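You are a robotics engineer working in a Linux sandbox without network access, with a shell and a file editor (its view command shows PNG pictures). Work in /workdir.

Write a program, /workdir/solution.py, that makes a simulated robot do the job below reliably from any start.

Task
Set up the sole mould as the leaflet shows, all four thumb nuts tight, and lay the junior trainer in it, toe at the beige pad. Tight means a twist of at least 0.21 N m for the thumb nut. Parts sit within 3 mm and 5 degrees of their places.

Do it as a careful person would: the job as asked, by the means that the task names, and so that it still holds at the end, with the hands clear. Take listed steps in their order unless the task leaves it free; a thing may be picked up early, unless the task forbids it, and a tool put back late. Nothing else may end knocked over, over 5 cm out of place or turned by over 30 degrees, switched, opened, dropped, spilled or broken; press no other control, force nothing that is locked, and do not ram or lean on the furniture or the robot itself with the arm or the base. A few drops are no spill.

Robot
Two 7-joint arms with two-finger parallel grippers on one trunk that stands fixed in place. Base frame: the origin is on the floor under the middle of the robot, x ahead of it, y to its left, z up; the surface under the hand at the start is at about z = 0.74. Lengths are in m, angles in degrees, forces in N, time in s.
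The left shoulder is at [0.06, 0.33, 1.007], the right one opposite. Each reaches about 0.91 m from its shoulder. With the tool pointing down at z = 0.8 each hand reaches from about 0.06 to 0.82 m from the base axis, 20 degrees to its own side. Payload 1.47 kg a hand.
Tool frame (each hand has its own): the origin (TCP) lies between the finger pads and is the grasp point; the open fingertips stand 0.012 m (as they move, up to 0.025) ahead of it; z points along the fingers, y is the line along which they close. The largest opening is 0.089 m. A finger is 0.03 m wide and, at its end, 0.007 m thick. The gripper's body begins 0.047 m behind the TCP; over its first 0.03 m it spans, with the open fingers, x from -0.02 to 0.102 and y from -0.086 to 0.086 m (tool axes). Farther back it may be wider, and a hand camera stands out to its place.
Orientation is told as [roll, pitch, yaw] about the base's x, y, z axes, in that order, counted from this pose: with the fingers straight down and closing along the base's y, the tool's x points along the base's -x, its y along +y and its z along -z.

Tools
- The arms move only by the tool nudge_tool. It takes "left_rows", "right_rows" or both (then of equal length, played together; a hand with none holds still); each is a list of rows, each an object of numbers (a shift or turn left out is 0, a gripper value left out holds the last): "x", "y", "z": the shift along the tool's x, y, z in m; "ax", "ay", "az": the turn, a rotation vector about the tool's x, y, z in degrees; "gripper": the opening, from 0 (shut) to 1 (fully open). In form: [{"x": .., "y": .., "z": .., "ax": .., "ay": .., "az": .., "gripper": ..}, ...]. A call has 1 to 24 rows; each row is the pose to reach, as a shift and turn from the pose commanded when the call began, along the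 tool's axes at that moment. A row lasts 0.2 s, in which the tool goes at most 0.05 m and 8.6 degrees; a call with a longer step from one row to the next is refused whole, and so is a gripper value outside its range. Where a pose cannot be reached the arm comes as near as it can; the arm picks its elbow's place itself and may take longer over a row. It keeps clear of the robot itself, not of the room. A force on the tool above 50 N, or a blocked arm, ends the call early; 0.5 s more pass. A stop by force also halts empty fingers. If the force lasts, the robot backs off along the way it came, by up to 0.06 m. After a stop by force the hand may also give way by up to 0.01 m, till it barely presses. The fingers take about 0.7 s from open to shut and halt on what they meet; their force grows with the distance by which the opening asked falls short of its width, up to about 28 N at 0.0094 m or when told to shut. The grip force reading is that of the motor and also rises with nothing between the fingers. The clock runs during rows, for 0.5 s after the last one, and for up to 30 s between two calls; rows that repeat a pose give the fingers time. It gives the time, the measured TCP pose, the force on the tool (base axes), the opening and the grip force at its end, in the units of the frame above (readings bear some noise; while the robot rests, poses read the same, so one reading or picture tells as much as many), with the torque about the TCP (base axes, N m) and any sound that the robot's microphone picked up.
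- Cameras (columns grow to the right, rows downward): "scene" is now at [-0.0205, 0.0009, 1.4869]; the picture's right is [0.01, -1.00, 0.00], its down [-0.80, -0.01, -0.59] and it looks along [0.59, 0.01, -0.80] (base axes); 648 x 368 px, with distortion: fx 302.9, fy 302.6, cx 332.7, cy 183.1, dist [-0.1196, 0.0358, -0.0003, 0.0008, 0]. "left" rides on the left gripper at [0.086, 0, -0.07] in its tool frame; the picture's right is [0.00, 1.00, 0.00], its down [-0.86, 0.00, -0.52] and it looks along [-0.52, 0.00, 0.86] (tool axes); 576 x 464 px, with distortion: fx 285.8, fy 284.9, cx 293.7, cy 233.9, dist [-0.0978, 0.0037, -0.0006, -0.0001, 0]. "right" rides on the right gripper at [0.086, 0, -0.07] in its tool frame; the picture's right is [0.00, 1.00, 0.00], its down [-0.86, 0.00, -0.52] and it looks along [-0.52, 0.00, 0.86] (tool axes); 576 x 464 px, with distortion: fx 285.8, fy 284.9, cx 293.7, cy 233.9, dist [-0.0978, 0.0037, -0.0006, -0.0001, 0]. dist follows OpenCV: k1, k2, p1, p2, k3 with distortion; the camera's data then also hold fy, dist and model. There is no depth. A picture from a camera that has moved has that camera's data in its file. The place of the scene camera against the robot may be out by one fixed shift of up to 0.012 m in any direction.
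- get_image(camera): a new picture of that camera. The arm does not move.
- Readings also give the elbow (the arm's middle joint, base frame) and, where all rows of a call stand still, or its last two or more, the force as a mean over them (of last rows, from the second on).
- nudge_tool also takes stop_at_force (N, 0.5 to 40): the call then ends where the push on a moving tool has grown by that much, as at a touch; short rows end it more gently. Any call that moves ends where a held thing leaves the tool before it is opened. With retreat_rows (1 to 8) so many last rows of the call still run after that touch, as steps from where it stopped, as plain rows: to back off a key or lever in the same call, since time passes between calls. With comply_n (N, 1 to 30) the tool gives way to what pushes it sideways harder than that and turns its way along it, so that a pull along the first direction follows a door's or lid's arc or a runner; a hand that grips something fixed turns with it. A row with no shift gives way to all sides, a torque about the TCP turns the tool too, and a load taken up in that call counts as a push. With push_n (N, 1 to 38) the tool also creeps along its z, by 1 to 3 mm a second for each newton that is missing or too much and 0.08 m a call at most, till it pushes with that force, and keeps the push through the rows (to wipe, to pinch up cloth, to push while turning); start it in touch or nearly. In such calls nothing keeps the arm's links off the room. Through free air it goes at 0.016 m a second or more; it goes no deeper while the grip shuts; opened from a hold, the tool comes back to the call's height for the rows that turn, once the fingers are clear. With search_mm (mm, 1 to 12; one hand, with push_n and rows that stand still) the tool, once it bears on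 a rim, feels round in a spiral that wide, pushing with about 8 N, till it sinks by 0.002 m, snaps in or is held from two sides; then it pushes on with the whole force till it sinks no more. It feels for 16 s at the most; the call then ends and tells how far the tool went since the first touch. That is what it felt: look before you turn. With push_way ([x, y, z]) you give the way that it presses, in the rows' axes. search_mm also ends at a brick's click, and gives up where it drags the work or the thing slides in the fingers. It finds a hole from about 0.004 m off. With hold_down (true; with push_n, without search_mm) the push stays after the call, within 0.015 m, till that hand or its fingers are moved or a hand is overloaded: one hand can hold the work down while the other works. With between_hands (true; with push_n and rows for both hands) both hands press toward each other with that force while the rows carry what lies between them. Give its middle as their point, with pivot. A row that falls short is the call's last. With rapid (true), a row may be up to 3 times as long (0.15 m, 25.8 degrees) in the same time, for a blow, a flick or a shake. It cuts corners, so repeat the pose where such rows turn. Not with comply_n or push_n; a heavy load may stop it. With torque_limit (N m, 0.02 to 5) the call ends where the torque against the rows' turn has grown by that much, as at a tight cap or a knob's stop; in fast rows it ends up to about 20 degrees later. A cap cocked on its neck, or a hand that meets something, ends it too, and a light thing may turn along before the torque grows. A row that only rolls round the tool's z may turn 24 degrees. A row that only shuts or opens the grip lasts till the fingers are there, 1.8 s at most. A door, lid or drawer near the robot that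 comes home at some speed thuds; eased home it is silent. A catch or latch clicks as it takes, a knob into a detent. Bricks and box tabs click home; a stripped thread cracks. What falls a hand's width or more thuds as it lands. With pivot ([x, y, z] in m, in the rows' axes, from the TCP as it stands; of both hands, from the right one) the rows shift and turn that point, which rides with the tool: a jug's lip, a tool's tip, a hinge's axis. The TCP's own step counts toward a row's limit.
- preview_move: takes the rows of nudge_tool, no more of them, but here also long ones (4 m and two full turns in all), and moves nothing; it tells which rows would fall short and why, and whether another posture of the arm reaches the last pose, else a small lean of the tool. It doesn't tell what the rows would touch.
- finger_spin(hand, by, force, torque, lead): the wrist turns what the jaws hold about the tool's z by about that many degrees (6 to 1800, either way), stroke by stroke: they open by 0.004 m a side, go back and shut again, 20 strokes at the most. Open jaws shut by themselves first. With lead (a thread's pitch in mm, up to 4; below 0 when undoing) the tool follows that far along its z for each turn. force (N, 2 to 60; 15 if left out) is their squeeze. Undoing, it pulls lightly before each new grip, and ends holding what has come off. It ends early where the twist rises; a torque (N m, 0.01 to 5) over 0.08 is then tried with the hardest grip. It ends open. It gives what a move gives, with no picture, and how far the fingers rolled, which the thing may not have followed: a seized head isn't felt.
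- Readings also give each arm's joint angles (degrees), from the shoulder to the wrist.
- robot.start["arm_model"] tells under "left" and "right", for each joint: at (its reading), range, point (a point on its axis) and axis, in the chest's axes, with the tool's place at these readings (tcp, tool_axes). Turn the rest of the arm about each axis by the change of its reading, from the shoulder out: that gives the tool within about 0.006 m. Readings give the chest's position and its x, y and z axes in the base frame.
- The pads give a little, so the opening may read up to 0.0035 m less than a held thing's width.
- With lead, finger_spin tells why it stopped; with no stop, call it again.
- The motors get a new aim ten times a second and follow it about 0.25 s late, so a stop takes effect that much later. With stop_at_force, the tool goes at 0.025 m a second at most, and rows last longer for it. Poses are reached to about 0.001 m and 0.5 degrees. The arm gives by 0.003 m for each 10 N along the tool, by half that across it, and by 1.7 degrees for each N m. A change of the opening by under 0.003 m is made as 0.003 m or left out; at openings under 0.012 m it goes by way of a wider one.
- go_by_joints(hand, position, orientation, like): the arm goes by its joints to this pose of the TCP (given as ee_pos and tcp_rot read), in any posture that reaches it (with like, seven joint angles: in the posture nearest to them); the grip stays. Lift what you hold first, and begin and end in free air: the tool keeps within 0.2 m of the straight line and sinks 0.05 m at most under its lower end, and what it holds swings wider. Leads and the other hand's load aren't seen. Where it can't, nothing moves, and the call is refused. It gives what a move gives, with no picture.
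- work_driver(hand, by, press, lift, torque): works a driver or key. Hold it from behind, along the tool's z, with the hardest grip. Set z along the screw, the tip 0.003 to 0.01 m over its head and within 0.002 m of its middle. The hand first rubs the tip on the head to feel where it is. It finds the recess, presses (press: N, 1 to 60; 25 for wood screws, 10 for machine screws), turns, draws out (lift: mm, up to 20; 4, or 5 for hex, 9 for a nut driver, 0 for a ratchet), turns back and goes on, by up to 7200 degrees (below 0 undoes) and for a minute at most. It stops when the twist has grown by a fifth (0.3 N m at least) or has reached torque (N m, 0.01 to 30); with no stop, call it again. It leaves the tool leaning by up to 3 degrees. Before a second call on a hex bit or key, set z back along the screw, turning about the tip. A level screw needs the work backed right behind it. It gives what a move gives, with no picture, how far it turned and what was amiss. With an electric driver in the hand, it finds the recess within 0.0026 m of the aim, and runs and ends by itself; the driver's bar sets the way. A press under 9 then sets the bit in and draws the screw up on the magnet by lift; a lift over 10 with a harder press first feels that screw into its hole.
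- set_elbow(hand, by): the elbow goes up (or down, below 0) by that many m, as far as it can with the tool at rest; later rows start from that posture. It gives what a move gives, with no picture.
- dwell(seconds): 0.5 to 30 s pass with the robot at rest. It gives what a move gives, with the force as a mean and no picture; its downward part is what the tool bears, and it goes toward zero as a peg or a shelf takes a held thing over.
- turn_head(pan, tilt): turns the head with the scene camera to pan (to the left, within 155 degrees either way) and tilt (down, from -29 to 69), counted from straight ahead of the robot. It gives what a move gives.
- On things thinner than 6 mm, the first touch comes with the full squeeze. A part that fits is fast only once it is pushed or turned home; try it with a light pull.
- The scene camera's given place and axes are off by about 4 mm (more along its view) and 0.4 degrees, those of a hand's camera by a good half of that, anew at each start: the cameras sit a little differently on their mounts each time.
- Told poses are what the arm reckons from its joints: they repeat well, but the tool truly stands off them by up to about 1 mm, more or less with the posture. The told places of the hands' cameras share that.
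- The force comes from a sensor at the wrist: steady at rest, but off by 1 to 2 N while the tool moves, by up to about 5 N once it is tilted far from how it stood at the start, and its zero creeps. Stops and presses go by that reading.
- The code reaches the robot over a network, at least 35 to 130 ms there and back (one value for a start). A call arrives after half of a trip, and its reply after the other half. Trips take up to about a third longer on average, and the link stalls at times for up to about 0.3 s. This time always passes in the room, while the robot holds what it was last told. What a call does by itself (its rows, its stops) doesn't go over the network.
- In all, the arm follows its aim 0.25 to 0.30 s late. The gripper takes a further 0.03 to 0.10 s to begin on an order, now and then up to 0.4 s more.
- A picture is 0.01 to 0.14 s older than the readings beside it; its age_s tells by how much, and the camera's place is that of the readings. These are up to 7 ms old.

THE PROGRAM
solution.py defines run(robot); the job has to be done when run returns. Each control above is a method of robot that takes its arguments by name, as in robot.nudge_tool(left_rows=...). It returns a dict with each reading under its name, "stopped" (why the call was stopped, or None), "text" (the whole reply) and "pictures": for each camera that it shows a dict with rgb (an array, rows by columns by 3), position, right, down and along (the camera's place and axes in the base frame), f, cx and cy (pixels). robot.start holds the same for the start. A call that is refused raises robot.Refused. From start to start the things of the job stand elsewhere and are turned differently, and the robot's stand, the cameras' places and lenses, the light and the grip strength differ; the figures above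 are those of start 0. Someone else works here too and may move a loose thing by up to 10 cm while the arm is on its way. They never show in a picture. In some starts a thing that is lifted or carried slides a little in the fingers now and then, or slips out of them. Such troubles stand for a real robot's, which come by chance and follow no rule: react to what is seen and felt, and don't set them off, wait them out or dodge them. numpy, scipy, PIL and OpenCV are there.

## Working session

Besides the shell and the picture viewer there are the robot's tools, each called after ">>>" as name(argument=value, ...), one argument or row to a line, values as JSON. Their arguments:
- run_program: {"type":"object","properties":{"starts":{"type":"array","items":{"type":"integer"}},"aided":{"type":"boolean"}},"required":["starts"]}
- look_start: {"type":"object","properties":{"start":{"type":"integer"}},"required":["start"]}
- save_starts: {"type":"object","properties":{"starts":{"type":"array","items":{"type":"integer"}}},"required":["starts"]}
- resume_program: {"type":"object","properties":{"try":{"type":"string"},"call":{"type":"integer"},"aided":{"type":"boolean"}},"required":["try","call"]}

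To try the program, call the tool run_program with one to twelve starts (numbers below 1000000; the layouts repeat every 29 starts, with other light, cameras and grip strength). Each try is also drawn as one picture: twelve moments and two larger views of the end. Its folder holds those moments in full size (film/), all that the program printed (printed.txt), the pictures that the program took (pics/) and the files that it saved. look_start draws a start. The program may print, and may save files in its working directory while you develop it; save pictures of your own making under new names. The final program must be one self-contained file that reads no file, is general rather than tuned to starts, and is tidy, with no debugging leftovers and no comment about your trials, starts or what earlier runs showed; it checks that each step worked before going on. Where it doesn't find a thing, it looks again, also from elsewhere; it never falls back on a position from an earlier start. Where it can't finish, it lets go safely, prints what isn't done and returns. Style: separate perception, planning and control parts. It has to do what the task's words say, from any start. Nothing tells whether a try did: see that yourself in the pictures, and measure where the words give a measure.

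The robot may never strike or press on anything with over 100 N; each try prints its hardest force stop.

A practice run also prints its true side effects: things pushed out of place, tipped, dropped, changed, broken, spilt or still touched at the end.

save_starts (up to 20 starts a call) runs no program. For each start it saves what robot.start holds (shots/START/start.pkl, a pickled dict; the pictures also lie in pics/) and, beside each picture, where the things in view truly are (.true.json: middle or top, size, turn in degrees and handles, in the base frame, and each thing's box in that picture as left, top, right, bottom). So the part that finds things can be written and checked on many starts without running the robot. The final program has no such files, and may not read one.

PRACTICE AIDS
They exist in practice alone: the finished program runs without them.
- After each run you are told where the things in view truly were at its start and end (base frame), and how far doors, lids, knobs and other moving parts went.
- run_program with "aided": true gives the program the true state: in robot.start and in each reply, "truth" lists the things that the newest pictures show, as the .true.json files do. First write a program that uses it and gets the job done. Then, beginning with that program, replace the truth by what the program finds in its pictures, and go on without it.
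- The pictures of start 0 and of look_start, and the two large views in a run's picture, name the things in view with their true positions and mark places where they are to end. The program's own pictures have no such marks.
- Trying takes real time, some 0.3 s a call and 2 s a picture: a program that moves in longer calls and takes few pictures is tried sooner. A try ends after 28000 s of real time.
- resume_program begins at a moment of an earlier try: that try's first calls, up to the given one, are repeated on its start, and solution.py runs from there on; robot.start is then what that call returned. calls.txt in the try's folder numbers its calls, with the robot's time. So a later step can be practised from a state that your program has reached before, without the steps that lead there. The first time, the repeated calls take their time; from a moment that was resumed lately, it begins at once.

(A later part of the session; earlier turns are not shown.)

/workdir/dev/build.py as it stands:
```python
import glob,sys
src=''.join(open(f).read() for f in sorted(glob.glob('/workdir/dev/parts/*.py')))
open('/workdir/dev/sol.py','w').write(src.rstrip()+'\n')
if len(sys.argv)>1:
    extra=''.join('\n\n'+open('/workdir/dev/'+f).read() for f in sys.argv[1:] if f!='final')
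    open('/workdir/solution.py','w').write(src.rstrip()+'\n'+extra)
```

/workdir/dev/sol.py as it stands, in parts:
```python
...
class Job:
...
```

>>> run_program(
  starts=[200,201,202,203,204,205,206,207,208,209,210,211],
)

```text
start 200: the program ran to its end; ended at 1243 s after 660 calls; force stops 0; side effects: none; picture: runs/027_start200/film.png
truly, at the start (base frame, m): brown sole pad middle [0.509, -0.287, 0.745], turned -88.0 degrees; wall block middle [0.774, 0.063, 0.752], turned 145.0 degrees; wall block middle [0.719, 0.229, 0.752], turned -34.0 degrees; wall block middle [0.712, 0.171, 0.752], turned -166.0 degrees; wall block middle [0.81, 0.327, 0.752], turned -134.0 degrees; wall block middle [0.665, 0.546, 0.752], turned -100.0 degrees; wall block middle [0.666, 0.456, 0.752], turned 15.0 degrees; slotted cover middle [0.672, -0.149, 0.744], turned -96.0 degrees; slotted cover middle [0.642, -0.215, 0.744], turned -91.0 degrees; yellow side pad middle [0.473, -0.133, 0.765], turned -92.0 degrees; yellow side pad middle [0.414, -0.2, 0.765], turned -91.0 degrees; grey heel pad middle [0.443, 0.198, 0.761], turned -14.0 degrees; beige toe pad middle [0.593, 0.19, 0.761], turned -75.0 degrees; heel clamp plate middle [0.425, 0.37, 0.755], turned -69.0 degrees; toe clamp plate middle [0.612, 0.338, 0.757], turned -177.0 degrees; junior trainer middle [0.497, -0.448, 0.791], turned 119.0 degrees
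truly, at the end (base frame, m): brown sole pad middle [0.556, 0.01, 0.763], turned -90.0 degrees; wall block middle [0.513, 0.091, 0.77], turned 90.0 degrees; wall block middle [0.556, -0.071, 0.77], turned -90.0 degrees; wall block middle [0.598, -0.071, 0.77], turned -90.0 degrees; wall block middle [0.597, 0.091, 0.77], turned -90.0 degrees; wall block middle [0.555, 0.091, 0.77], turned -89.0 degrees; wall block middle [0.514, -0.072, 0.77], turned -90.0 degrees; slotted cover middle [0.555, -0.071, 0.786], turned -90.0 degrees; slotted cover middle [0.556, 0.091, 0.786], turned -90.0 degrees; yellow side pad middle [0.556, -0.044, 0.783], turned -90.0 degrees; yellow side pad middle [0.556, 0.064, 0.783], turned -90.0 degrees; grey heel pad middle [0.434, 0.009, 0.779], turned -90.0 degrees; beige toe pad middle [0.677, 0.01, 0.779], turned -90.0 degrees; heel clamp plate middle [0.434, 0.009, 0.803], turned -90.0 degrees; toe clamp plate middle [0.676, 0.011, 0.803], turned -90.0 degrees; junior trainer middle [0.556, 0.011, 0.819], turned -90.0 degrees
The mould is set up and the trainer lies in it.

start 201: the program ran to its end; ended at 1477 s after 781 calls; force stops 0; side effects: none; picture: runs/027_start201/film.png
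truly, at the start (base frame, m): brown sole pad middle [0.484, -0.387, 0.745], turned -91.0 degrees; wall block middle [0.736, 0.105, 0.752], turned 121.0 degrees; wall block middle [0.351, 0.044, 0.752], turned 17.0 degrees; wall block middle [0.779, -0.057, 0.752], turned -171.0 degrees; wall block middle [0.654, 0.39, 0.752], turned 136.0 degrees; wall block middle [0.814, 0.364, 0.752], turned 64.0 degrees; wall block middle [0.384, 0.387, 0.752], turned 74.0 degrees; slotted cover middle [0.769, -0.182, 0.744], turned -3.0 degrees; slotted cover middle [0.613, -0.266, 0.744], turned -113.0 degrees; yellow side pad middle [0.428, -0.253, 0.765], turned 103.0 degrees; yellow side pad middle [0.441, -0.315, 0.765], turned -84.0 degrees; grey heel pad middle [0.461, 0.105, 0.761], turned -1.0 degrees; beige toe pad middle [0.641, 0.115, 0.761], turned -92.0 degrees; heel clamp plate middle [0.438, 0.24, 0.755], turned 4.0 degrees; toe clamp plate middle [0.779, 0.23, 0.743], turned -71.0 degrees; junior trainer middle [0.505, -0.561, 0.791], turned -40.0 degrees
truly, at the end (base frame, m): brown sole pad middle [0.555, -0.091, 0.763], turned -90.0 degrees; wall block middle [0.555, -0.172, 0.77], turned 90.0 degrees; wall block middle [0.513, -0.009, 0.77], turned -90.0 degrees; wall block middle [0.597, -0.171, 0.77], turned -90.0 degrees; wall block middle [0.555, -0.009, 0.77], turned 90.0 degrees; wall block middle [0.597, -0.009, 0.77], turned 91.0 degrees; wall block middle [0.513, -0.171, 0.77], turned 90.0 degrees; slotted cover middle [0.554, -0.171, 0.786], turned 90.0 degrees; slotted cover middle [0.556, -0.009, 0.786], turned -90.0 degrees; yellow side pad middle [0.555, -0.145, 0.783], turned 90.0 degrees; yellow side pad middle [0.555, -0.036,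 0.783], turned -90.0 degrees; grey heel pad middle [0.434, -0.09, 0.779], turned -90.0 degrees; beige toe pad middle [0.676, -0.09, 0.779], turned -90.0 degrees; heel clamp plate middle [0.434, -0.091, 0.803], turned -90.0 degrees; toe clamp plate middle [0.676, -0.09, 0.803], turned -90.0 degrees; junior trainer middle [0.554, -0.09, 0.819], turned -90.0 degrees
The mould is set up and the trainer lies in it.

start 202: the program ran to its end; ended at 1107 s after 614 calls; force stops 0; side effects: none; picture: runs/027_start202/film.png
truly, at the start (base frame, m): brown sole pad middle [0.514, -0.285, 0.745], turned -84.0 degrees; wall block middle [0.892, 0.228, 0.752], turned 104.0 degrees; wall block middle [0.774, 0.222, 0.752], turned 106.0 degrees; wall block middle [0.653, 0.548, 0.752], turned 121.0 degrees; wall block middle [0.732, 0.405, 0.752], turned -140.0 degrees; wall block middle [0.795, 0.366, 0.752], turned -174.0 degrees; wall block middle [0.75, 0.473, 0.752], turned 119.0 degrees; slotted cover middle [0.614, -0.142, 0.744], turned -89.0 degrees; slotted cover middle [0.622, -0.2, 0.744], turned -95.0 degrees; yellow side pad middle [0.414, -0.158, 0.765], turned -86.0 degrees; yellow side pad middle [0.442, -0.204, 0.765], turned -90.0 degrees; grey heel pad middle [0.433, 0.216, 0.761], turned -92.0 degrees; beige toe pad middle [0.606, 0.213, 0.761], turned -83.0 degrees; heel clamp plate middle [0.411, 0.391, 0.752], turned 78.0 degrees; toe clamp plate middle [0.579, 0.406, 0.755], turned 45.0 degrees; junior trainer middle [0.494, -0.468, 0.791], turned -11.0 degrees
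truly, at the end (base frame, m): brown sole pad middle [0.555, 0.01, 0.763], turned -90.0 degrees; wall block middle [0.513, 0.091, 0.77], turned 90.0 degrees; wall block middle [0.555, -0.071, 0.77], turned 90.0 degrees; wall block middle [0.555, 0.091, 0.77], turned 90.0 degrees; wall block middle [0.597, -0.071, 0.77], turned -90.0 degrees; wall block middle [0.513, -0.072, 0.77], turned 90.0 degrees; wall block middle [0.597, 0.091, 0.77], turned 90.0 degrees; slotted cover middle [0.555, 0.091, 0.786], turned -90.0 degrees; slotted cover middle [0.555, -0.071, 0.786], turned -90.0 degrees; yellow side pad middle [0.555, -0.044, 0.783], turned -90.0 degrees; yellow side pad middle [0.555, 0.064, 0.783], turned -90.0 degrees; grey heel pad middle [0.434, 0.009, 0.779], turned -90.0 degrees; beige toe pad middle [0.677, 0.01, 0.779], turned -90.0 degrees; heel clamp plate middle [0.435, 0.01, 0.803], turned -90.0 degrees; toe clamp plate middle [0.677, 0.01, 0.803], turned -90.0 degrees; junior trainer middle [0.555, 0.01, 0.819], turned -90.0 degrees
The mould is set up and the trainer lies in it.

start 203: the program ran to its end; ended at 1247 s after 650 calls; force stops 0; side effects: none; picture: runs/027_start203/film.png
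truly, at the start (base frame, m): brown sole pad middle [0.495, -0.24, 0.745], turned -90.0 degrees; wall block middle [0.766, 0.233, 0.752], turned 3.0 degrees; wall block middle [0.767, 0.29, 0.752], turned -146.0 degrees; wall block middle [0.889, 0.321, 0.752], turned -23.0 degrees; wall block middle [0.502, 0.534, 0.752], turned -100.0 degrees; wall block middle [0.351, 0.391, 0.752], turned -170.0 degrees; wall block middle [0.833, 0.401, 0.752], turned -77.0 degrees; slotted cover middle [0.759, -0.054, 0.744], turned 175.0 degrees; slotted cover middle [0.623, -0.115, 0.744], turned -102.0 degrees; yellow side pad middle [0.419, -0.109, 0.765], turned -99.0 degrees; yellow side pad middle [0.433, -0.17, 0.765], turned -87.0 degrees; grey heel pad middle [0.397, 0.288, 0.761], turned 179.0 degrees; beige toe pad middle [0.599, 0.27, 0.761], turned -138.0 degrees; heel clamp plate middle [0.441, 0.424, 0.755], turned -92.0 degrees; toe clamp plate middle [0.637, 0.567, 0.743], turned -27.0 degrees; junior trainer middle [0.575, -0.391, 0.791], turned -59.0 degrees
truly, at the end (base frame, m): brown sole pad middle [0.555, 0.059, 0.763], turned -90.0 degrees; wall block middle [0.513, -0.021, 0.77], turned -90.0 degrees; wall block middle [0.597, -0.021, 0.77], turned -90.0 degrees; wall block middle [0.513, 0.141, 0.77], turned -90.0 degrees; wall block middle [0.555, 0.141, 0.77], turned -90.0 degrees; wall block middle [0.555, -0.021, 0.77], turned 90.0 degrees; wall block middle [0.597, 0.141, 0.77], turned -90.0 degrees; slotted cover middle [0.555, 0.141, 0.786], turned 90.0 degrees; slotted cover middle [0.555, -0.02, 0.786], turned -90.0 degrees; yellow side pad middle [0.555, 0.114, 0.783], turned -90.0 degrees; yellow side pad middle [0.555, 0.006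, 0.783], turned -90.0 degrees; grey heel pad middle [0.434, 0.06, 0.779], turned -89.0 degrees; beige toe pad middle [0.676, 0.06, 0.779], turned -90.0 degrees; heel clamp plate middle [0.435, 0.059, 0.803], turned -90.0 degrees; toe clamp plate middle [0.676, 0.059, 0.803], turned -90.0 degrees; junior trainer middle [0.556, 0.061, 0.819], turned -90.0 degrees
The mould is set up and the trainer lies in it.

start 204: the program ran to its end; ended at 1670 s after 831 calls; force stops 0; side effects: none; picture: runs/027_start204/film.png
truly, at the start (base frame, m): brown sole pad middle [0.483, -0.291, 0.745], turned -93.0 degrees; wall block middle [0.692, 0.318, 0.752], turned 67.0 degrees; wall block middle [0.756, -0.091, 0.752], turned -32.0 degrees; wall block middle [0.743, 0.188, 0.752], turned 126.0 degrees; wall block middle [0.661, 0.481, 0.752], turned 2.0 degrees; wall block middle [0.794, 0.362, 0.752], turned 157.0 degrees; wall block middle [0.674, 0.403, 0.752], turned 47.0 degrees; slotted cover middle [0.631, -0.137, 0.744], turned -91.0 degrees; slotted cover middle [0.655, -0.198, 0.744], turned 89.0 degrees; yellow side pad middle [0.419, -0.143, 0.765], turned -79.0 degrees; yellow side pad middle [0.467, -0.21, 0.765], turned -91.0 degrees; grey heel pad middle [0.443, 0.217, 0.761], turned 93.0 degrees; beige toe pad middle [0.589, 0.211, 0.761], turned -107.0 degrees; heel clamp plate middle [0.395, 0.423, 0.754], turned 83.0 degrees; toe clamp plate middle [0.56, 0.43, 0.753], turned -17.0 degrees; junior trainer middle [0.471, -0.427, 0.791], turned -77.0 degrees
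truly, at the end (base frame, m): brown sole pad middle [0.555, 0.01, 0.763], turned -90.0 degrees; wall block middle [0.555, 0.09, 0.77], turned 90.0 degrees; wall block middle [0.513, -0.071, 0.77], turned 90.0 degrees; wall block middle [0.555, -0.071, 0.77], turned 90.0 degrees; wall block middle [0.597, 0.091, 0.77], turned -91.0 degrees; wall block middle [0.597, -0.072, 0.77], turned 90.0 degrees; wall block middle [0.512, 0.09, 0.77], turned 90.0 degrees; slotted cover middle [0.555, 0.09, 0.786], turned -90.0 degrees; slotted cover middle [0.555, -0.072, 0.786], turned 90.0 degrees; yellow side pad middle [0.554, 0.064, 0.783], turned -90.0 degrees; yellow side pad middle [0.555, -0.043, 0.783], turned -90.0 degrees; grey heel pad middle [0.433, 0.011, 0.779], turned -90.0 degrees; beige toe pad middle [0.676, 0.009, 0.779], turned -90.0 degrees; heel clamp plate middle [0.434, 0.009, 0.803], turned -90.0 degrees; toe clamp plate middle [0.675, 0.009, 0.803], turned -90.0 degrees; junior trainer middle [0.556, 0.01, 0.819], turned -90.0 degrees
The mould is set up and the trainer lies in it.

start 205: the program ran to its end; ended at 1422 s after 736 calls; force stops 0; side effects: none; picture: runs/027_start205/film.png
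truly, at the start (base frame, m): brown sole pad middle [0.474, -0.208, 0.745], turned -100.0 degrees; wall block middle [0.732, 0.274, 0.752], turned -149.0 degrees; wall block middle [0.71, 0.583, 0.752], turned -4.0 degrees; wall block middle [0.771, 0.124, 0.752], turned 27.0 degrees; wall block middle [0.592, 0.585, 0.752], turned -42.0 degrees; wall block middle [0.529, 0.615, 0.752], turned 49.0 degrees; wall block middle [0.754, 0.417, 0.752], turned -101.0 degrees; slotted cover middle [0.627, -0.055, 0.744], turned -96.0 degrees; slotted cover middle [0.628, -0.12, 0.744], turned -91.0 degrees; yellow side pad middle [0.433, -0.042, 0.765], turned -85.0 degrees; yellow side pad middle [0.454, -0.113, 0.765], turned -102.0 degrees; grey heel pad middle [0.417, 0.312, 0.761], turned -77.0 degrees; beige toe pad middle [0.619, 0.286, 0.761], turned 87.0 degrees; heel clamp plate middle [0.41, 0.527, 0.754], turned 103.0 degrees; toe clamp plate middle [0.593, 0.448, 0.755], turned 27.0 degrees; junior trainer middle [0.546, -0.351, 0.791], turned 103.0 degrees
truly, at the end (base frame, m): brown sole pad middle [0.554, 0.11, 0.763], turned -90.0 degrees; wall block middle [0.513, 0.191, 0.77], turned -90.0 degrees; wall block middle [0.598, 0.029, 0.77], turned -90.0 degrees; wall block middle [0.597, 0.191, 0.77], turned 90.0 degrees; wall block middle [0.555, 0.191, 0.77], turned -90.0 degrees; wall block middle [0.513, 0.029, 0.77], turned -90.0 degrees; wall block middle [0.556, 0.029, 0.77], turned -90.0 degrees; slotted cover middle [0.555, 0.029, 0.786], turned -90.0 degrees; slotted cover middle [0.555, 0.191, 0.786], turned -90.0 degrees; yellow side pad middle [0.555, 0.164, 0.783], turned -90.0 degrees; yellow side pad middle [0.556, 0.056, 0.783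], turned -90.0 degrees; grey heel pad middle [0.433, 0.11, 0.779], turned -90.0 degrees; beige toe pad middle [0.676, 0.11, 0.779], turned -90.0 degrees; heel clamp plate middle [0.434, 0.109, 0.802], turned -90.0 degrees; toe clamp plate middle [0.677, 0.11, 0.803], turned -90.0 degrees; junior trainer middle [0.553, 0.109, 0.819], turned -90.0 degrees
The mould is set up and the trainer lies in it.

start 206: the program ran to its end; ended at 1907 s after 842 calls; force stops 0; side effects: none; picture: runs/027_start206/film.png
truly, at the start (base frame, m): brown sole pad middle [0.485, -0.292, 0.745], turned -87.0 degrees; wall block middle [0.534, 0.478, 0.752], turned 71.0 degrees; wall block middle [0.749, 0.006, 0.752], turned 7.0 degrees; wall block middle [0.689, 0.179, 0.752], turned -46.0 degrees; wall block middle [0.696, 0.449, 0.752], turned -7.0 degrees; wall block middle [0.694, 0.279, 0.752], turned -10.0 degrees; wall block middle [0.778, 0.399, 0.752], turned -141.0 degrees; slotted cover middle [0.624, -0.156, 0.744], turned -81.0 degrees; slotted cover middle [0.676, -0.216, 0.744], turned 91.0 degrees; yellow side pad middle [0.421, -0.153, 0.765], turned -95.0 degrees; yellow side pad middle [0.461, -0.218, 0.765], turned -93.0 degrees; grey heel pad middle [0.412, 0.189, 0.761], turned -102.0 degrees; beige toe pad middle [0.561, 0.209, 0.761], turned -159.0 degrees; heel clamp plate middle [0.4, 0.428, 0.755], turned -92.0 degrees; toe clamp plate middle [0.544, 0.367, 0.755], turned 170.0 degrees; junior trainer middle [0.634, -0.468, 0.791], turned -147.0 degrees
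truly, at the end (base frame, m): brown sole pad middle [0.555, 0.01, 0.763], turned -90.0 degrees; wall block middle [0.597, 0.091, 0.77], turned 90.0 degrees; wall block middle [0.513, 0.09, 0.77], turned -90.0 degrees; wall block middle [0.555, -0.071, 0.77], turned -90.0 degrees; wall block middle [0.555, 0.091, 0.77], turned -89.0 degrees; wall block middle [0.597, -0.071, 0.77], turned -89.0 degrees; wall block middle [0.513, -0.071, 0.77], turned 90.0 degrees; slotted cover middle [0.555, -0.071, 0.786], turned -90.0 degrees; slotted cover middle [0.555, 0.092, 0.786], turned 90.0 degrees; yellow side pad middle [0.554, -0.044, 0.783], turned -90.0 degrees; yellow side pad middle [0.555, 0.064, 0.783], turned -90.0 degrees; grey heel pad middle [0.433, 0.01, 0.779], turned -90.0 degrees; beige toe pad middle [0.676, 0.01, 0.779], turned -90.0 degrees; heel clamp plate middle [0.434, 0.009, 0.803], turned -90.0 degrees; toe clamp plate middle [0.676, 0.011, 0.803], turned -90.0 degrees; junior trainer middle [0.557, -0.441, 0.77], turned 27.0 degrees
Stopped: a junior trainer was not found.
Not done: junior trainer not in place.

start 207: the program ran to its end; ended at 1597 s after 307 calls; force stops 0; side effects: none; picture: runs/027_start207/film.png
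truly, at the start (base frame, m): brown sole pad middle [0.5, -0.302, 0.745], turned -83.0 degrees; wall block middle [0.832, 0.45, 0.752], turned 140.0 degrees; wall block middle [0.88, 0.304, 0.752], turned 54.0 degrees; wall block middle [0.596, 0.575, 0.752], turned 119.0 degrees; wall block middle [0.713, 0.212, 0.752], turned 58.0 degrees; wall block middle [0.757, 0.457, 0.752], turned -110.0 degrees; wall block middle [0.744, 0.29, 0.752], turned 143.0 degrees; slotted cover middle [0.668, -0.14, 0.744], turned -92.0 degrees; slotted cover middle [0.645, -0.202, 0.744], turned -92.0 degrees; yellow side pad middle [0.422, -0.134, 0.765], turned -102.0 degrees; yellow side pad middle [0.444, -0.19, 0.765], turned -93.0 degrees; grey heel pad middle [0.405, 0.237, 0.761], turned -161.0 degrees; beige toe pad middle [0.569, 0.219, 0.761], turned -47.0 degrees; heel clamp plate middle [0.393, 0.477, 0.743], turned -163.0 degrees; toe clamp plate middle [0.57, 0.416, 0.755], turned -65.0 degrees; junior trainer middle [0.568, -0.427, 0.791], turned -98.0 degrees
truly, at the end (base frame, m): brown sole pad middle [0.555, 0.01, 0.763], turned -90.0 degrees; wall block middle [0.832, 0.45, 0.752], turned 140.0 degrees; wall block middle [0.88, 0.304, 0.752], turned 54.0 degrees; wall block middle [0.555, 0.09, 0.77], turned 89.0 degrees; wall block middle [0.713, 0.212, 0.752], turned 58.0 degrees; wall block middle [0.757, 0.457, 0.752], turned -110.0 degrees; wall block middle [0.744, 0.29, 0.752], turned 143.0 degrees; slotted cover middle [0.668, -0.14, 0.744], turned -92.0 degrees; slotted cover middle [0.645, -0.202, 0.744], turned -92.0 degrees; yellow side pad middle [0.422, -0.134, 0.765], turned -102.0 degrees; yellow side pad middle [0.444, -0.19, 0.765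], turned -93.0 degrees; grey heel pad middle [0.405, 0.237, 0.761], turned -161.0 degrees; beige toe pad middle [0.569, 0.219, 0.761], turned -47.0 degrees; heel clamp plate middle [0.393, 0.477, 0.743], turned -163.0 degrees; toe clamp plate middle [0.57, 0.416, 0.755], turned -65.0 degrees; junior trainer middle [0.568, -0.427, 0.791], turned -98.0 degrees
Stopped: a wall block was not found.
Not done: wall block not in place, slotted cover not in place, yellow side pad not in place, beige toe pad not in place, grey heel pad not in place, toe clamp plate not in place, heel clamp plate not in place, thumb nut not in place, junior trainer not in place, thumb nut not tight.

start 208: the program ran to its end; ended at 1048 s after 590 calls; force stops 0; side effects: none; picture: runs/027_start208/film.png
truly, at the start (base frame, m): brown sole pad middle [0.519, -0.376, 0.745], turned -91.0 degrees; wall block middle [0.71, 0.083, 0.752], turned 91.0 degrees; wall block middle [0.825, 0.301, 0.752], turned -152.0 degrees; wall block middle [0.622, 0.426, 0.752], turned 66.0 degrees; wall block middle [0.736, 0.457, 0.752], turned -159.0 degrees; wall block middle [0.73, 0.249, 0.752], turned 118.0 degrees; wall block middle [0.698, 0.317, 0.752], turned -80.0 degrees; slotted cover middle [0.62, -0.238, 0.744], turned -96.0 degrees; slotted cover middle [0.64, -0.301, 0.744], turned -89.0 degrees; yellow side pad middle [0.422, -0.262, 0.765], turned -93.0 degrees; yellow side pad middle [0.442, -0.304, 0.765], turned -90.0 degrees; grey heel pad middle [0.426, 0.131, 0.761], turned -29.0 degrees; beige toe pad middle [0.589, 0.113, 0.761], turned -72.0 degrees; heel clamp plate middle [0.424, 0.365, 0.751], turned 134.0 degrees; toe clamp plate middle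 [0.577, 0.3, 0.755], turned -87.0 degrees; junior trainer middle [0.598, -0.555, 0.791], turned -45.0 degrees
truly, at the end (base frame, m): brown sole pad middle [0.555, -0.09, 0.763], turned -90.0 degrees; wall block middle [0.597, -0.009, 0.77], turned 90.0 degrees; wall block middle [0.513, -0.171, 0.77], turned -90.0 degrees; wall block middle [0.597, -0.171, 0.77], turned 90.0 degrees; wall block middle [0.513, -0.009, 0.77], turned 90.0 degrees; wall block middle [0.555, -0.171, 0.77], turned 90.0 degrees; wall block middle [0.555, -0.009, 0.77], turned -90.0 degrees; slotted cover middle [0.555, -0.009, 0.786], turned -90.0 degrees; slotted cover middle [0.555, -0.172, 0.786], turned -90.0 degrees; yellow side pad middle [0.556, -0.145, 0.783], turned -90.0 degrees; yellow side pad middle [0.556, -0.037, 0.783], turned -90.0 degrees; grey heel pad middle [0.434, -0.09, 0.779], turned -90.0 degrees; beige toe pad middle [0.676, -0.09, 0.779], turned -90.0 degrees; heel clamp plate middle [0.434, -0.09, 0.803], turned -90.0 degrees; toe clamp plate middle [0.677, -0.09, 0.803], turned -90.0 degrees; junior trainer middle [0.555, -0.091, 0.819], turned -90.0 degrees
The mould is set up and the trainer lies in it.

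start 209: the program ran to its end; ended at 1330 s after 695 calls; force stops 0; side effects: none; picture: runs/027_start209/film.png
truly, at the start (base frame, m): brown sole pad middle [0.495, -0.29, 0.745], turned -90.0 degrees; wall block middle [0.749, 0.178, 0.752], turned 4.0 degrees; wall block middle [0.732, 0.421, 0.752], turned 172.0 degrees; wall block middle [0.702, 0.485, 0.752], turned -45.0 degrees; wall block middle [0.711, 0.324, 0.752], turned -167.0 degrees; wall block middle [0.686, 0.169, 0.752], turned 138.0 degrees; wall block middle [0.687, 0.233, 0.752], turned 19.0 degrees; slotted cover middle [0.686, -0.14, 0.744], turned -87.0 degrees; slotted cover middle [0.69, -0.209, 0.744], turned -93.0 degrees; yellow side pad middle [0.415, -0.153, 0.765], turned -81.0 degrees; yellow side pad middle [0.517, -0.207, 0.765], turned -95.0 degrees; grey heel pad middle [0.414, 0.224, 0.761], turned -100.0 degrees; beige toe pad middle [0.583, 0.218, 0.761], turned -71.0 degrees; heel clamp plate middle [0.432, 0.417, 0.75], turned -18.0 degrees; toe clamp plate middle [0.595, 0.372, 0.755], turned -98.0 degrees; junior trainer middle [0.498, -0.47, 0.791], turned 146.0 degrees
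truly, at the end (base frame, m): brown sole pad middle [0.556, 0.01, 0.763], turned -90.0 degrees; wall block middle [0.513, 0.091, 0.77], turned -90.0 degrees; wall block middle [0.597, -0.071, 0.77], turned 90.0 degrees; wall block middle [0.554, 0.092, 0.77], turned -90.0 degrees; wall block middle [0.514, -0.07, 0.77], turned 90.0 degrees; wall block middle [0.555, -0.071, 0.77], turned 89.0 degrees; wall block middle [0.597, 0.092, 0.77], turned 90.0 degrees; slotted cover middle [0.555, 0.091, 0.786], turned -90.0 degrees; slotted cover middle [0.556, -0.071, 0.786], turned -90.0 degrees; yellow side pad middle [0.556, 0.064, 0.783], turned -90.0 degrees; yellow side pad middle [0.555, -0.044, 0.783], turned -90.0 degrees; grey heel pad middle [0.434, 0.01, 0.779], turned -90.0 degrees; beige toe pad middle [0.677, 0.011, 0.779], turned -90.0 degrees; heel clamp plate middle [0.434, 0.011, 0.803], turned -90.0 degrees; toe clamp plate middle [0.676, 0.011, 0.803], turned -90.0 degrees; junior trainer middle [0.554, 0.01, 0.819], turned -90.0 degrees
The mould is set up and the trainer lies in it.

start 210: the program ran to its end; ended at 1061 s after 615 calls; force stops 0; side effects: none; picture: runs/027_start210/film.png
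truly, at the start (base frame, m): brown sole pad middle [0.474, -0.426, 0.745], turned -92.0 degrees; wall block middle [0.772, -0.119, 0.752], turned 123.0 degrees; wall block middle [0.627, 0.436, 0.752], turned -136.0 degrees; wall block middle [0.751, 0.215, 0.752], turned 164.0 degrees; wall block middle [0.74, 0.451, 0.752], turned -118.0 degrees; wall block middle [0.857, 0.234, 0.752], turned 160.0 degrees; wall block middle [0.737, 0.337, 0.752], turned -153.0 degrees; slotted cover middle [0.695, -0.247, 0.744], turned -85.0 degrees; slotted cover middle [0.614, -0.316, 0.744], turned -91.0 degrees; yellow side pad middle [0.429, -0.229, 0.765], turned -88.0 degrees; yellow side pad middle [0.438, -0.3, 0.765], turned -96.0 degrees; grey heel pad middle [0.436, 0.107, 0.761], turned 100.0 degrees; beige toe pad middle [0.576, 0.099, 0.761], turned -88.0 degrees; heel clamp plate middle [0.411, 0.307, 0.755], turned 163.0 degrees; toe clamp plate middle [0.576, 0.274, 0.755], turned -84.0 degrees; junior trainer middle [0.521, -0.559, 0.791], turned -103.0 degrees
truly, at the end (base frame, m): brown sole pad middle [0.555, -0.09, 0.763], turned -90.0 degrees; wall block middle [0.597, -0.171, 0.77], turned 90.0 degrees; wall block middle [0.596, -0.009, 0.77], turned -90.0 degrees; wall block middle [0.555, -0.171, 0.77], turned 90.0 degrees; wall block middle [0.554, -0.009, 0.77], turned -90.0 degrees; wall block middle [0.512, -0.171, 0.77], turned 90.0 degrees; wall block middle [0.514, -0.009, 0.77], turned 90.0 degrees; slotted cover middle [0.555, -0.171, 0.786], turned -90.0 degrees; slotted cover middle [0.556, -0.009, 0.786], turned -90.0 degrees; yellow side pad middle [0.555, -0.144, 0.783], turned -90.0 degrees; yellow side pad middle [0.554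, -0.036, 0.783], turned -90.0 degrees; grey heel pad middle [0.434, -0.09, 0.779], turned -91.0 degrees; beige toe pad middle [0.676, -0.089, 0.779], turned -90.0 degrees; heel clamp plate middle [0.433, -0.09, 0.803], turned -90.0 degrees; toe clamp plate middle [0.675, -0.09, 0.803], turned -90.0 degrees; junior trainer middle [0.555, -0.09, 0.819], turned -90.0 degrees
The mould is set up and the trainer lies in it.

start 211: the program ran to its end; ended at 1347 s after 737 calls; force stops 0; side effects: none; picture: runs/027_start211/film.png
truly, at the start (base frame, m): brown sole pad middle [0.466, -0.172, 0.745], turned -88.0 degrees; wall block middle [0.8, 0.479, 0.752], turned 171.0 degrees; wall block middle [0.704, 0.268, 0.752], turned -108.0 degrees; wall block middle [0.741, 0.45, 0.752], turned 17.0 degrees; wall block middle [0.647, 0.304, 0.752], turned -64.0 degrees; wall block middle [0.828, 0.553, 0.752], turned 132.0 degrees; wall block middle [0.688, 0.389, 0.752], turned -141.0 degrees; slotted cover middle [0.773, 0.033, 0.744], turned 0.0 degrees; slotted cover middle [0.856, -0.292, 0.744], turned 156.0 degrees; yellow side pad middle [0.422, -0.034, 0.765], turned -82.0 degrees; yellow side pad middle [0.422, -0.097, 0.765], turned -94.0 degrees; grey heel pad middle [0.432, 0.326, 0.761], turned -89.0 degrees; beige toe pad middle [0.556, 0.307, 0.761], turned -87.0 degrees; heel clamp plate middle [0.578, 0.628, 0.743], turned 10.0 degrees; toe clamp plate middle [0.536, 0.486, 0.755], turned 80.0 degrees; junior trainer middle [0.521, -0.359, 0.791], turned -143.0 degrees
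truly, at the end (base frame, m): brown sole pad middle [0.555, 0.11, 0.763], turned -90.0 degrees; wall block middle [0.513, 0.191, 0.77], turned 90.0 degrees; wall block middle [0.555, 0.191, 0.77], turned -90.0 degrees; wall block middle [0.513, 0.029, 0.77], turned -90.0 degrees; wall block middle [0.555, 0.029, 0.77], turned -90.0 degrees; wall block middle [0.597, 0.029, 0.77], turned 90.0 degrees; wall block middle [0.597, 0.191, 0.77], turned -90.0 degrees; slotted cover middle [0.556, 0.029, 0.786], turned -90.0 degrees; slotted cover middle [0.556, 0.191, 0.786], turned 90.0 degrees; yellow side pad middle [0.556, 0.163, 0.783], turned 90.0 degrees; yellow side pad middle [0.555, 0.056, 0.783], turned -90.0 degrees; grey heel pad middle [0.433, 0.11, 0.779], turned -90.0 degrees; beige toe pad middle [0.677, 0.11, 0.779], turned -90.0 degrees; heel clamp plate middle [0.435, 0.109, 0.803], turned -90.0 degrees; toe clamp plate middle [0.676, 0.11, 0.803], turned -90.0 degrees; junior trainer middle [0.555, 0.11, 0.819], turned -90.0 degrees
The mould is set up and the trainer lies in it.
```

```bash
cd /workdir/runs; ls 027_start207 027_start207/pics | head -60 | tr '\n' ' '; sed -n '48,85p' 027_start207/calls.txt | cut -c1-200
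```

```text
027_start207: calls.txt film film.png pics printed.txt solution.py  027_start207/pics: 000_left.json 000_left.png 000_right.json 000_right.png 000_scene.json 000_scene.png 008_left.json 008_left.png 011_left.json 011_left.png 013_left.json 013_left.png 017_left.json 017_left.png 020_left.json 020_left.png 022_left.json 022_left.png 025_left.json 025_left.png 027_left.json 027_left.png 031_right.json 031_right.png 033_right.json 033_right.png 036_right.json 036_right.png 040_right.json 040_right.png 043_right.json 043_right.png 045_right.json 045_right.png 048_right.json 048_right.png 050_right.json 050_right.png 053_right.json 053_right.png 055_right.json 055_right.png 063_right.json 063_right.png 066_right.json 066_right.png 069_right.json 069_right.png 073_left.json 073_left.png 075_left.json 48 121.2 s nudge_tool
49 121.4 s get_image
50 122.5 s nudge_tool
51 124.4 s nudge_tool
52 124.5 s get_image
53 125.6 s nudge_tool
54 127.1 s nudge_tool
55 127.2 s get_image
56 132.1 s nudge_tool
57 136.0 s nudge_tool
58 136.1 s get_image
59 138.1 s nudge_tool
60 138.2 s get_image
61 139.1 s nudge_tool
62 141.8 s nudge_tool
63 142.9 s nudge_tool
64 144.4 s nudge_tool
65 148.3 s nudge_tool
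66 148.5 s get_image
67 149.6 s nudge_tool
68 150.5 s nudge_tool
69 151.8 s nudge_tool
70 153.3 s nudge_tool
71 158.8 s nudge_tool
72 159.0 s get_image
73 163.9 s nudge_tool
74 164.0 s get_image
75 169.0 s nudge_tool
76 169.1 s get_image
77 204.6 s nudge_tool
78 207.7 s nudge_tool
79 207.9 s get_image
80 212.8 s nudge_tool
81 213.0 s get_image
82 217.9 s nudge_tool
83 218.1 s get_image
84 253.6 s nudge_tool
85 257.1 s nudge_tool
```

View /workdir/runs/027_start207/film.png

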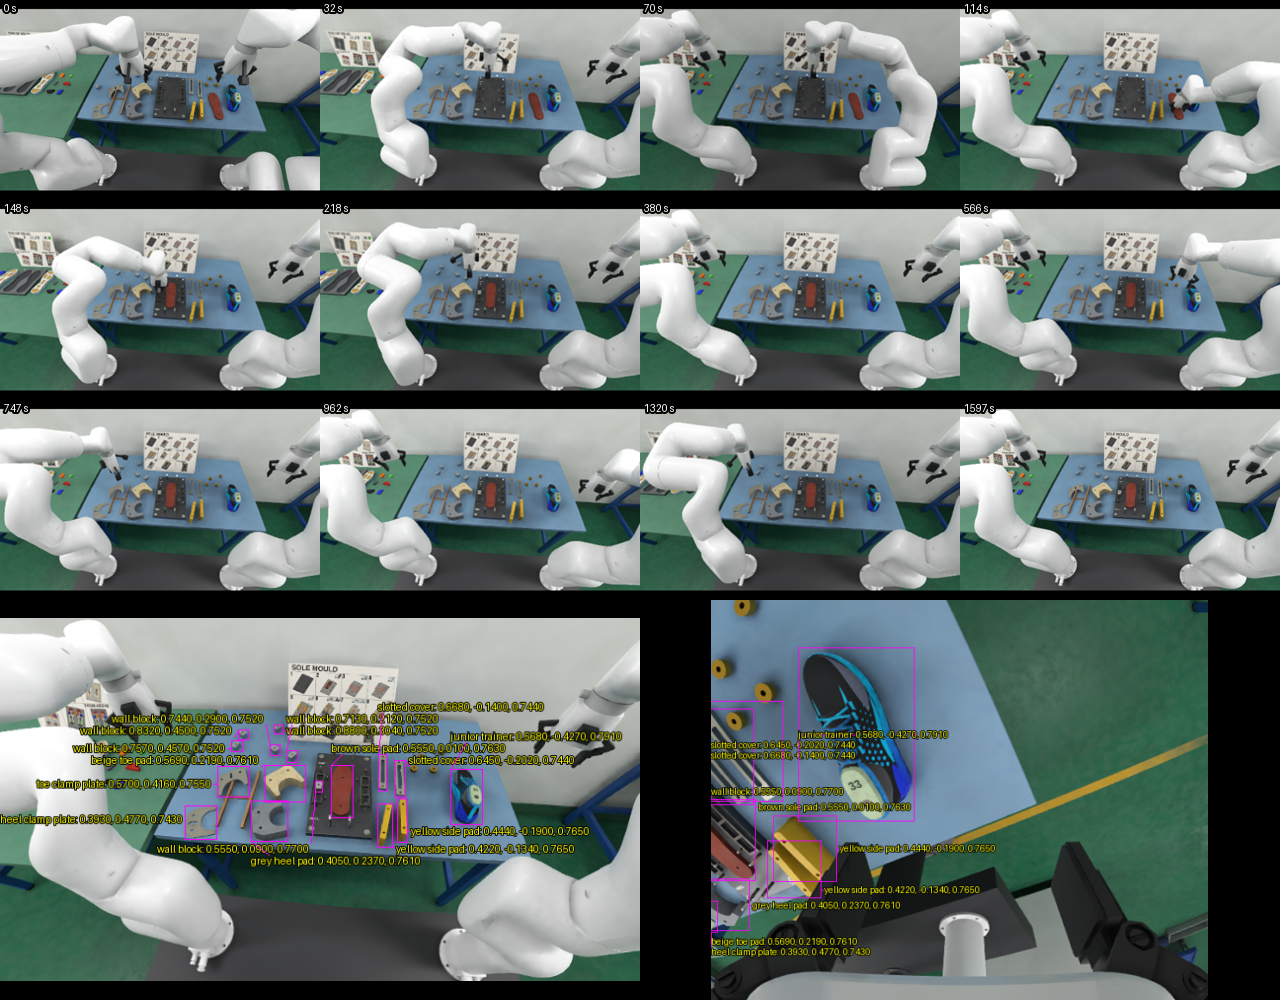

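View /workdir/runs/027_start206/film.png

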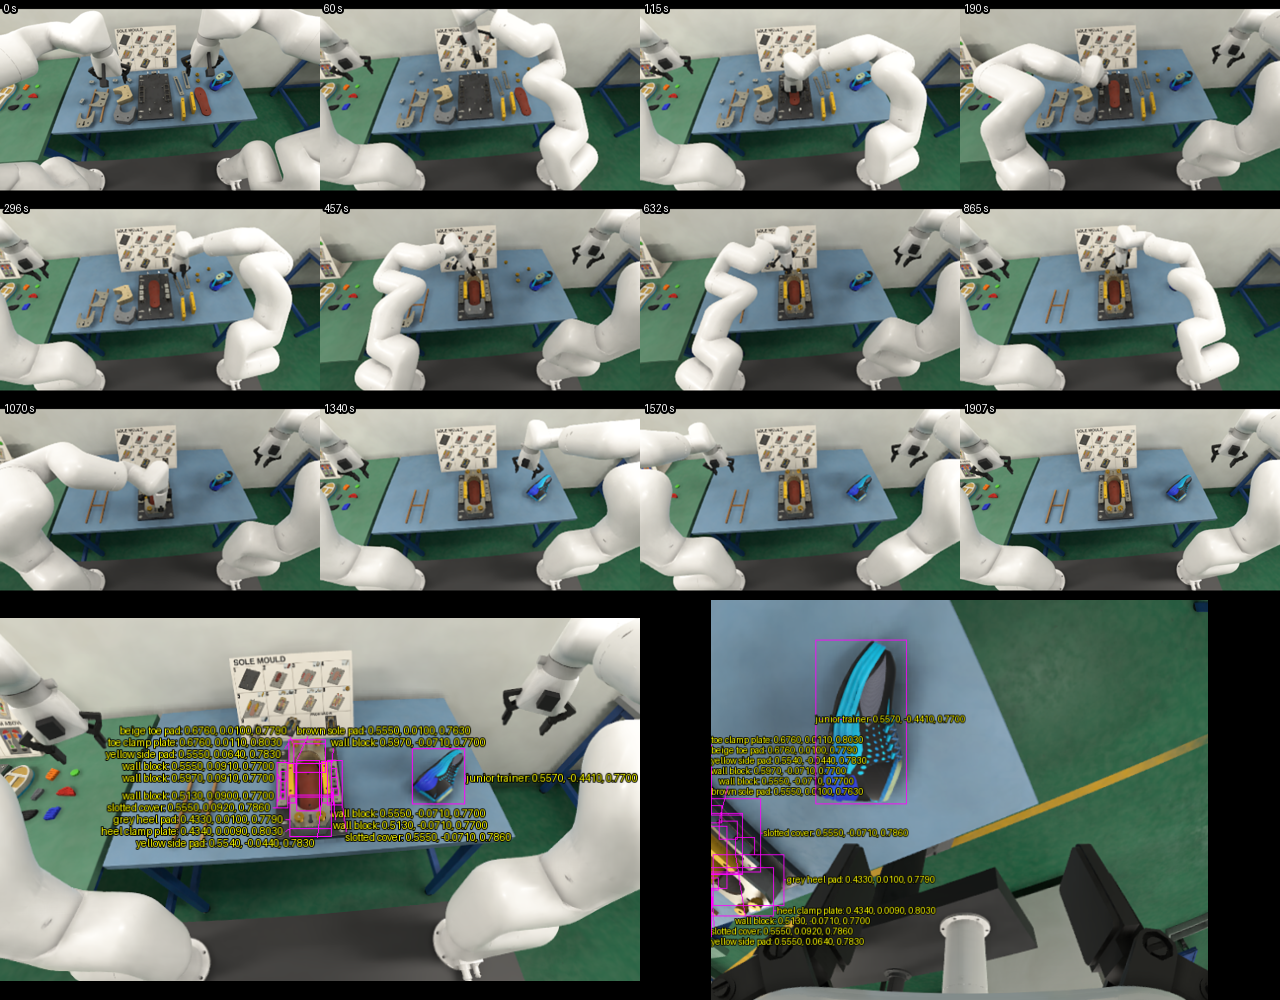

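```bash
cd /workdir/dev; cat > x_cut.py <<'E'
_search=Job.search
def _s2(self,kind,last=None):
    global STATIONS
    STATIONS=STATIONS[:0]
    return _search(self,kind,last)
Job.search=_s2
E
python3 build.py log.py x_cut.py; cd ../runs/027_start206; grep -n "" calls.txt | sed -n '615,660p' | tr '\n' ';'; ls pics | grep png | sed -n '120,160p' | tr '\n' ' '
```

```text
615:615 1168.3 s nudge_tool;616:616 1169.5 s nudge_tool;617:617 1174.0 s nudge_tool;618:618 1179.9 s nudge_tool;619:619 1180.9 s nudge_tool;620:620 1181.0 s get_image;621:621 1183.0 s nudge_tool;622:622 1183.0 s get_image;623:623 1183.9 s nudge_tool;624:624 1187.1 s nudge_tool;625:625 1188.9 s nudge_tool;626:626 1190.3 s nudge_tool;627:627 1190.4 s get_image;628:628 1192.6 s nudge_tool;629:629 1193.5 s nudge_tool;630:630 1194.9 s nudge_tool;631:631 1196.3 s nudge_tool;632:632 1202.1 s nudge_tool;633:633 1205.8 s nudge_tool;634:634 1205.8 s get_image;635:635 1210.7 s nudge_tool;636:636 1210.8 s get_image;637:637 1215.7 s nudge_tool;638:638 1215.8 s get_image;639:639 1239.6 s nudge_tool;640:640 1243.0 s nudge_tool;641:641 1243.1 s get_image;642:642 1248.0 s nudge_tool;643:643 1248.1 s get_image;644:644 1253.0 s nudge_tool;645:645 1253.0 s get_image;646:646 1275.5 s nudge_tool;647:647 1278.0 s nudge_tool;648:648 1278.0 s get_image;649:649 1283.0 s nudge_tool;650:650 1283.0 s get_image;651:651 1287.9 s nudge_tool;652:652 1288.0 s get_image;653:653 1303.3 s nudge_tool;654:654 1306.9 s nudge_tool;655:655 1307.0 s get_image;656:656 1311.9 s nudge_tool;657:657 1312.0 s get_image;658:658 1316.9 s nudge_tool;659:659 1317.0 s get_image;660:660 1339.6 s nudge_tool;428_right.png 432_right.png 675_right.png 677_right.png 683_right.png 690_right.png 692_right.png 694_right.png 697_right.png 699_right.png 702_right.png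 705_right.png 707_right.png 709_right.png 712_right.png 714_right.png 716_right.png 720_right.png 722_right.png 724_right.png 727_right.png 729_right.png 731_right.png 735_right.png 737_right.png 739_right.png 743_left.png 745_left.png 747_left.png 750_left.png 752_left.png 754_left.png 757_left.png 760_left.png 762_left.png 765_left.png 767_left.png 769_left.png 772_left.png 774_left.png 776_left.png 
```

>>> run_program(
  starts=[206,207],
  aided=true,
)

```text
start 206: the program ran to its end; ended at 1169 s after 621 calls; force stops 0; side effects: none; picture: runs/028_start206/film.png
truly, at the start (base frame, m): brown sole pad middle [0.485, -0.292, 0.745], turned -87.0 degrees; wall block middle [0.534, 0.478, 0.752], turned 71.0 degrees; wall block middle [0.749, 0.006, 0.752], turned 7.0 degrees; wall block middle [0.689, 0.179, 0.752], turned -46.0 degrees; wall block middle [0.696, 0.449, 0.752], turned -7.0 degrees; wall block middle [0.694, 0.279, 0.752], turned -10.0 degrees; wall block middle [0.778, 0.399, 0.752], turned -141.0 degrees; slotted cover middle [0.624, -0.156, 0.744], turned -81.0 degrees; slotted cover middle [0.676, -0.216, 0.744], turned 91.0 degrees; yellow side pad middle [0.421, -0.153, 0.765], turned -95.0 degrees; yellow side pad middle [0.461, -0.218, 0.765], turned -93.0 degrees; grey heel pad middle [0.412, 0.189, 0.761], turned -102.0 degrees; beige toe pad middle [0.561, 0.209, 0.761], turned -159.0 degrees; heel clamp plate middle [0.4, 0.428, 0.755], turned -92.0 degrees; toe clamp plate middle [0.544, 0.367, 0.755], turned 170.0 degrees; junior trainer middle [0.634, -0.468, 0.791], turned -147.0 degrees
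truly, at the end (base frame, m): brown sole pad middle [0.555, 0.01, 0.763], turned -90.0 degrees; wall block middle [0.596, 0.09, 0.77], turned 90.0 degrees; wall block middle [0.513, 0.091, 0.77], turned -90.0 degrees; wall block middle [0.556, -0.072, 0.77], turned -90.0 degrees; wall block middle [0.555, 0.09, 0.77], turned -90.0 degrees; wall block middle [0.597, -0.071, 0.77], turned -90.0 degrees; wall block middle [0.513, -0.071, 0.77], turned 90.0 degrees; slotted cover middle [0.555, 0.091, 0.786], turned -90.0 degrees; slotted cover middle [0.555, -0.071, 0.786], turned 90.0 degrees; yellow side pad middle [0.555, -0.045, 0.783], turned -90.0 degrees; yellow side pad middle [0.554, 0.064, 0.783], turned -90.0 degrees; grey heel pad middle [0.433, 0.01, 0.779], turned -90.0 degrees; beige toe pad middle [0.676, 0.01, 0.779], turned -90.0 degrees; heel clamp plate middle [0.434, 0.01, 0.803], turned -90.0 degrees; toe clamp plate middle [0.676, 0.011, 0.803], turned -90.0 degrees; junior trainer middle [0.555, 0.01, 0.819], turned -90.0 degrees
The mould is set up and the trainer lies in it.
t=1169 calls 621 cpu 55 [(174, 'slotted cover has been moved')]

start 207: the program ran to its end; ended at 1298 s after 675 calls; force stops 0; side effects: none; picture: runs/028_start207/film.png
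truly, at the start (base frame, m): brown sole pad middle [0.5, -0.302, 0.745], turned -83.0 degrees; wall block middle [0.832, 0.45, 0.752], turned 140.0 degrees; wall block middle [0.88, 0.304, 0.752], turned 54.0 degrees; wall block middle [0.596, 0.575, 0.752], turned 119.0 degrees; wall block middle [0.713, 0.212, 0.752], turned 58.0 degrees; wall block middle [0.757, 0.457, 0.752], turned -110.0 degrees; wall block middle [0.744, 0.29, 0.752], turned 143.0 degrees; slotted cover middle [0.668, -0.14, 0.744], turned -92.0 degrees; slotted cover middle [0.645, -0.202, 0.744], turned -92.0 degrees; yellow side pad middle [0.422, -0.134, 0.765], turned -102.0 degrees; yellow side pad middle [0.444, -0.19, 0.765], turned -93.0 degrees; grey heel pad middle [0.405, 0.237, 0.761], turned -161.0 degrees; beige toe pad middle [0.569, 0.219, 0.761], turned -47.0 degrees; heel clamp plate middle [0.393, 0.477, 0.743], turned -163.0 degrees; toe clamp plate middle [0.57, 0.416, 0.755], turned -65.0 degrees; junior trainer middle [0.568, -0.427, 0.791], turned -98.0 degrees
truly, at the end (base frame, m): brown sole pad middle [0.556, 0.01, 0.763], turned -90.0 degrees; wall block middle [0.513, -0.071, 0.77], turned 90.0 degrees; wall block middle [0.513, 0.091, 0.77], turned -90.0 degrees; wall block middle [0.554, 0.091, 0.77], turned 90.0 degrees; wall block middle [0.597, 0.091, 0.77], turned 90.0 degrees; wall block middle [0.598, -0.071, 0.77], turned -90.0 degrees; wall block middle [0.555, -0.071, 0.77], turned 90.0 degrees; slotted cover middle [0.555, 0.091, 0.786], turned -90.0 degrees; slotted cover middle [0.555, -0.071, 0.786], turned -90.0 degrees; yellow side pad middle [0.556, 0.064, 0.783], turned -90.0 degrees; yellow side pad middle [0.554, -0.044, 0.783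], turned -90.0 degrees; grey heel pad middle [0.434, 0.01, 0.779], turned -90.0 degrees; beige toe pad middle [0.676, 0.01, 0.779], turned -90.0 degrees; heel clamp plate middle [0.433, 0.01, 0.803], turned -90.0 degrees; toe clamp plate middle [0.677, 0.01, 0.803], turned -90.0 degrees; junior trainer middle [0.556, 0.01, 0.819], turned -90.0 degrees
The mould is set up and the trainer lies in it.
t=1298 calls 675 cpu 50 [(164, 'right arm did not get through (stopp'), (208, 'right arm did not get through (stopp')]
```

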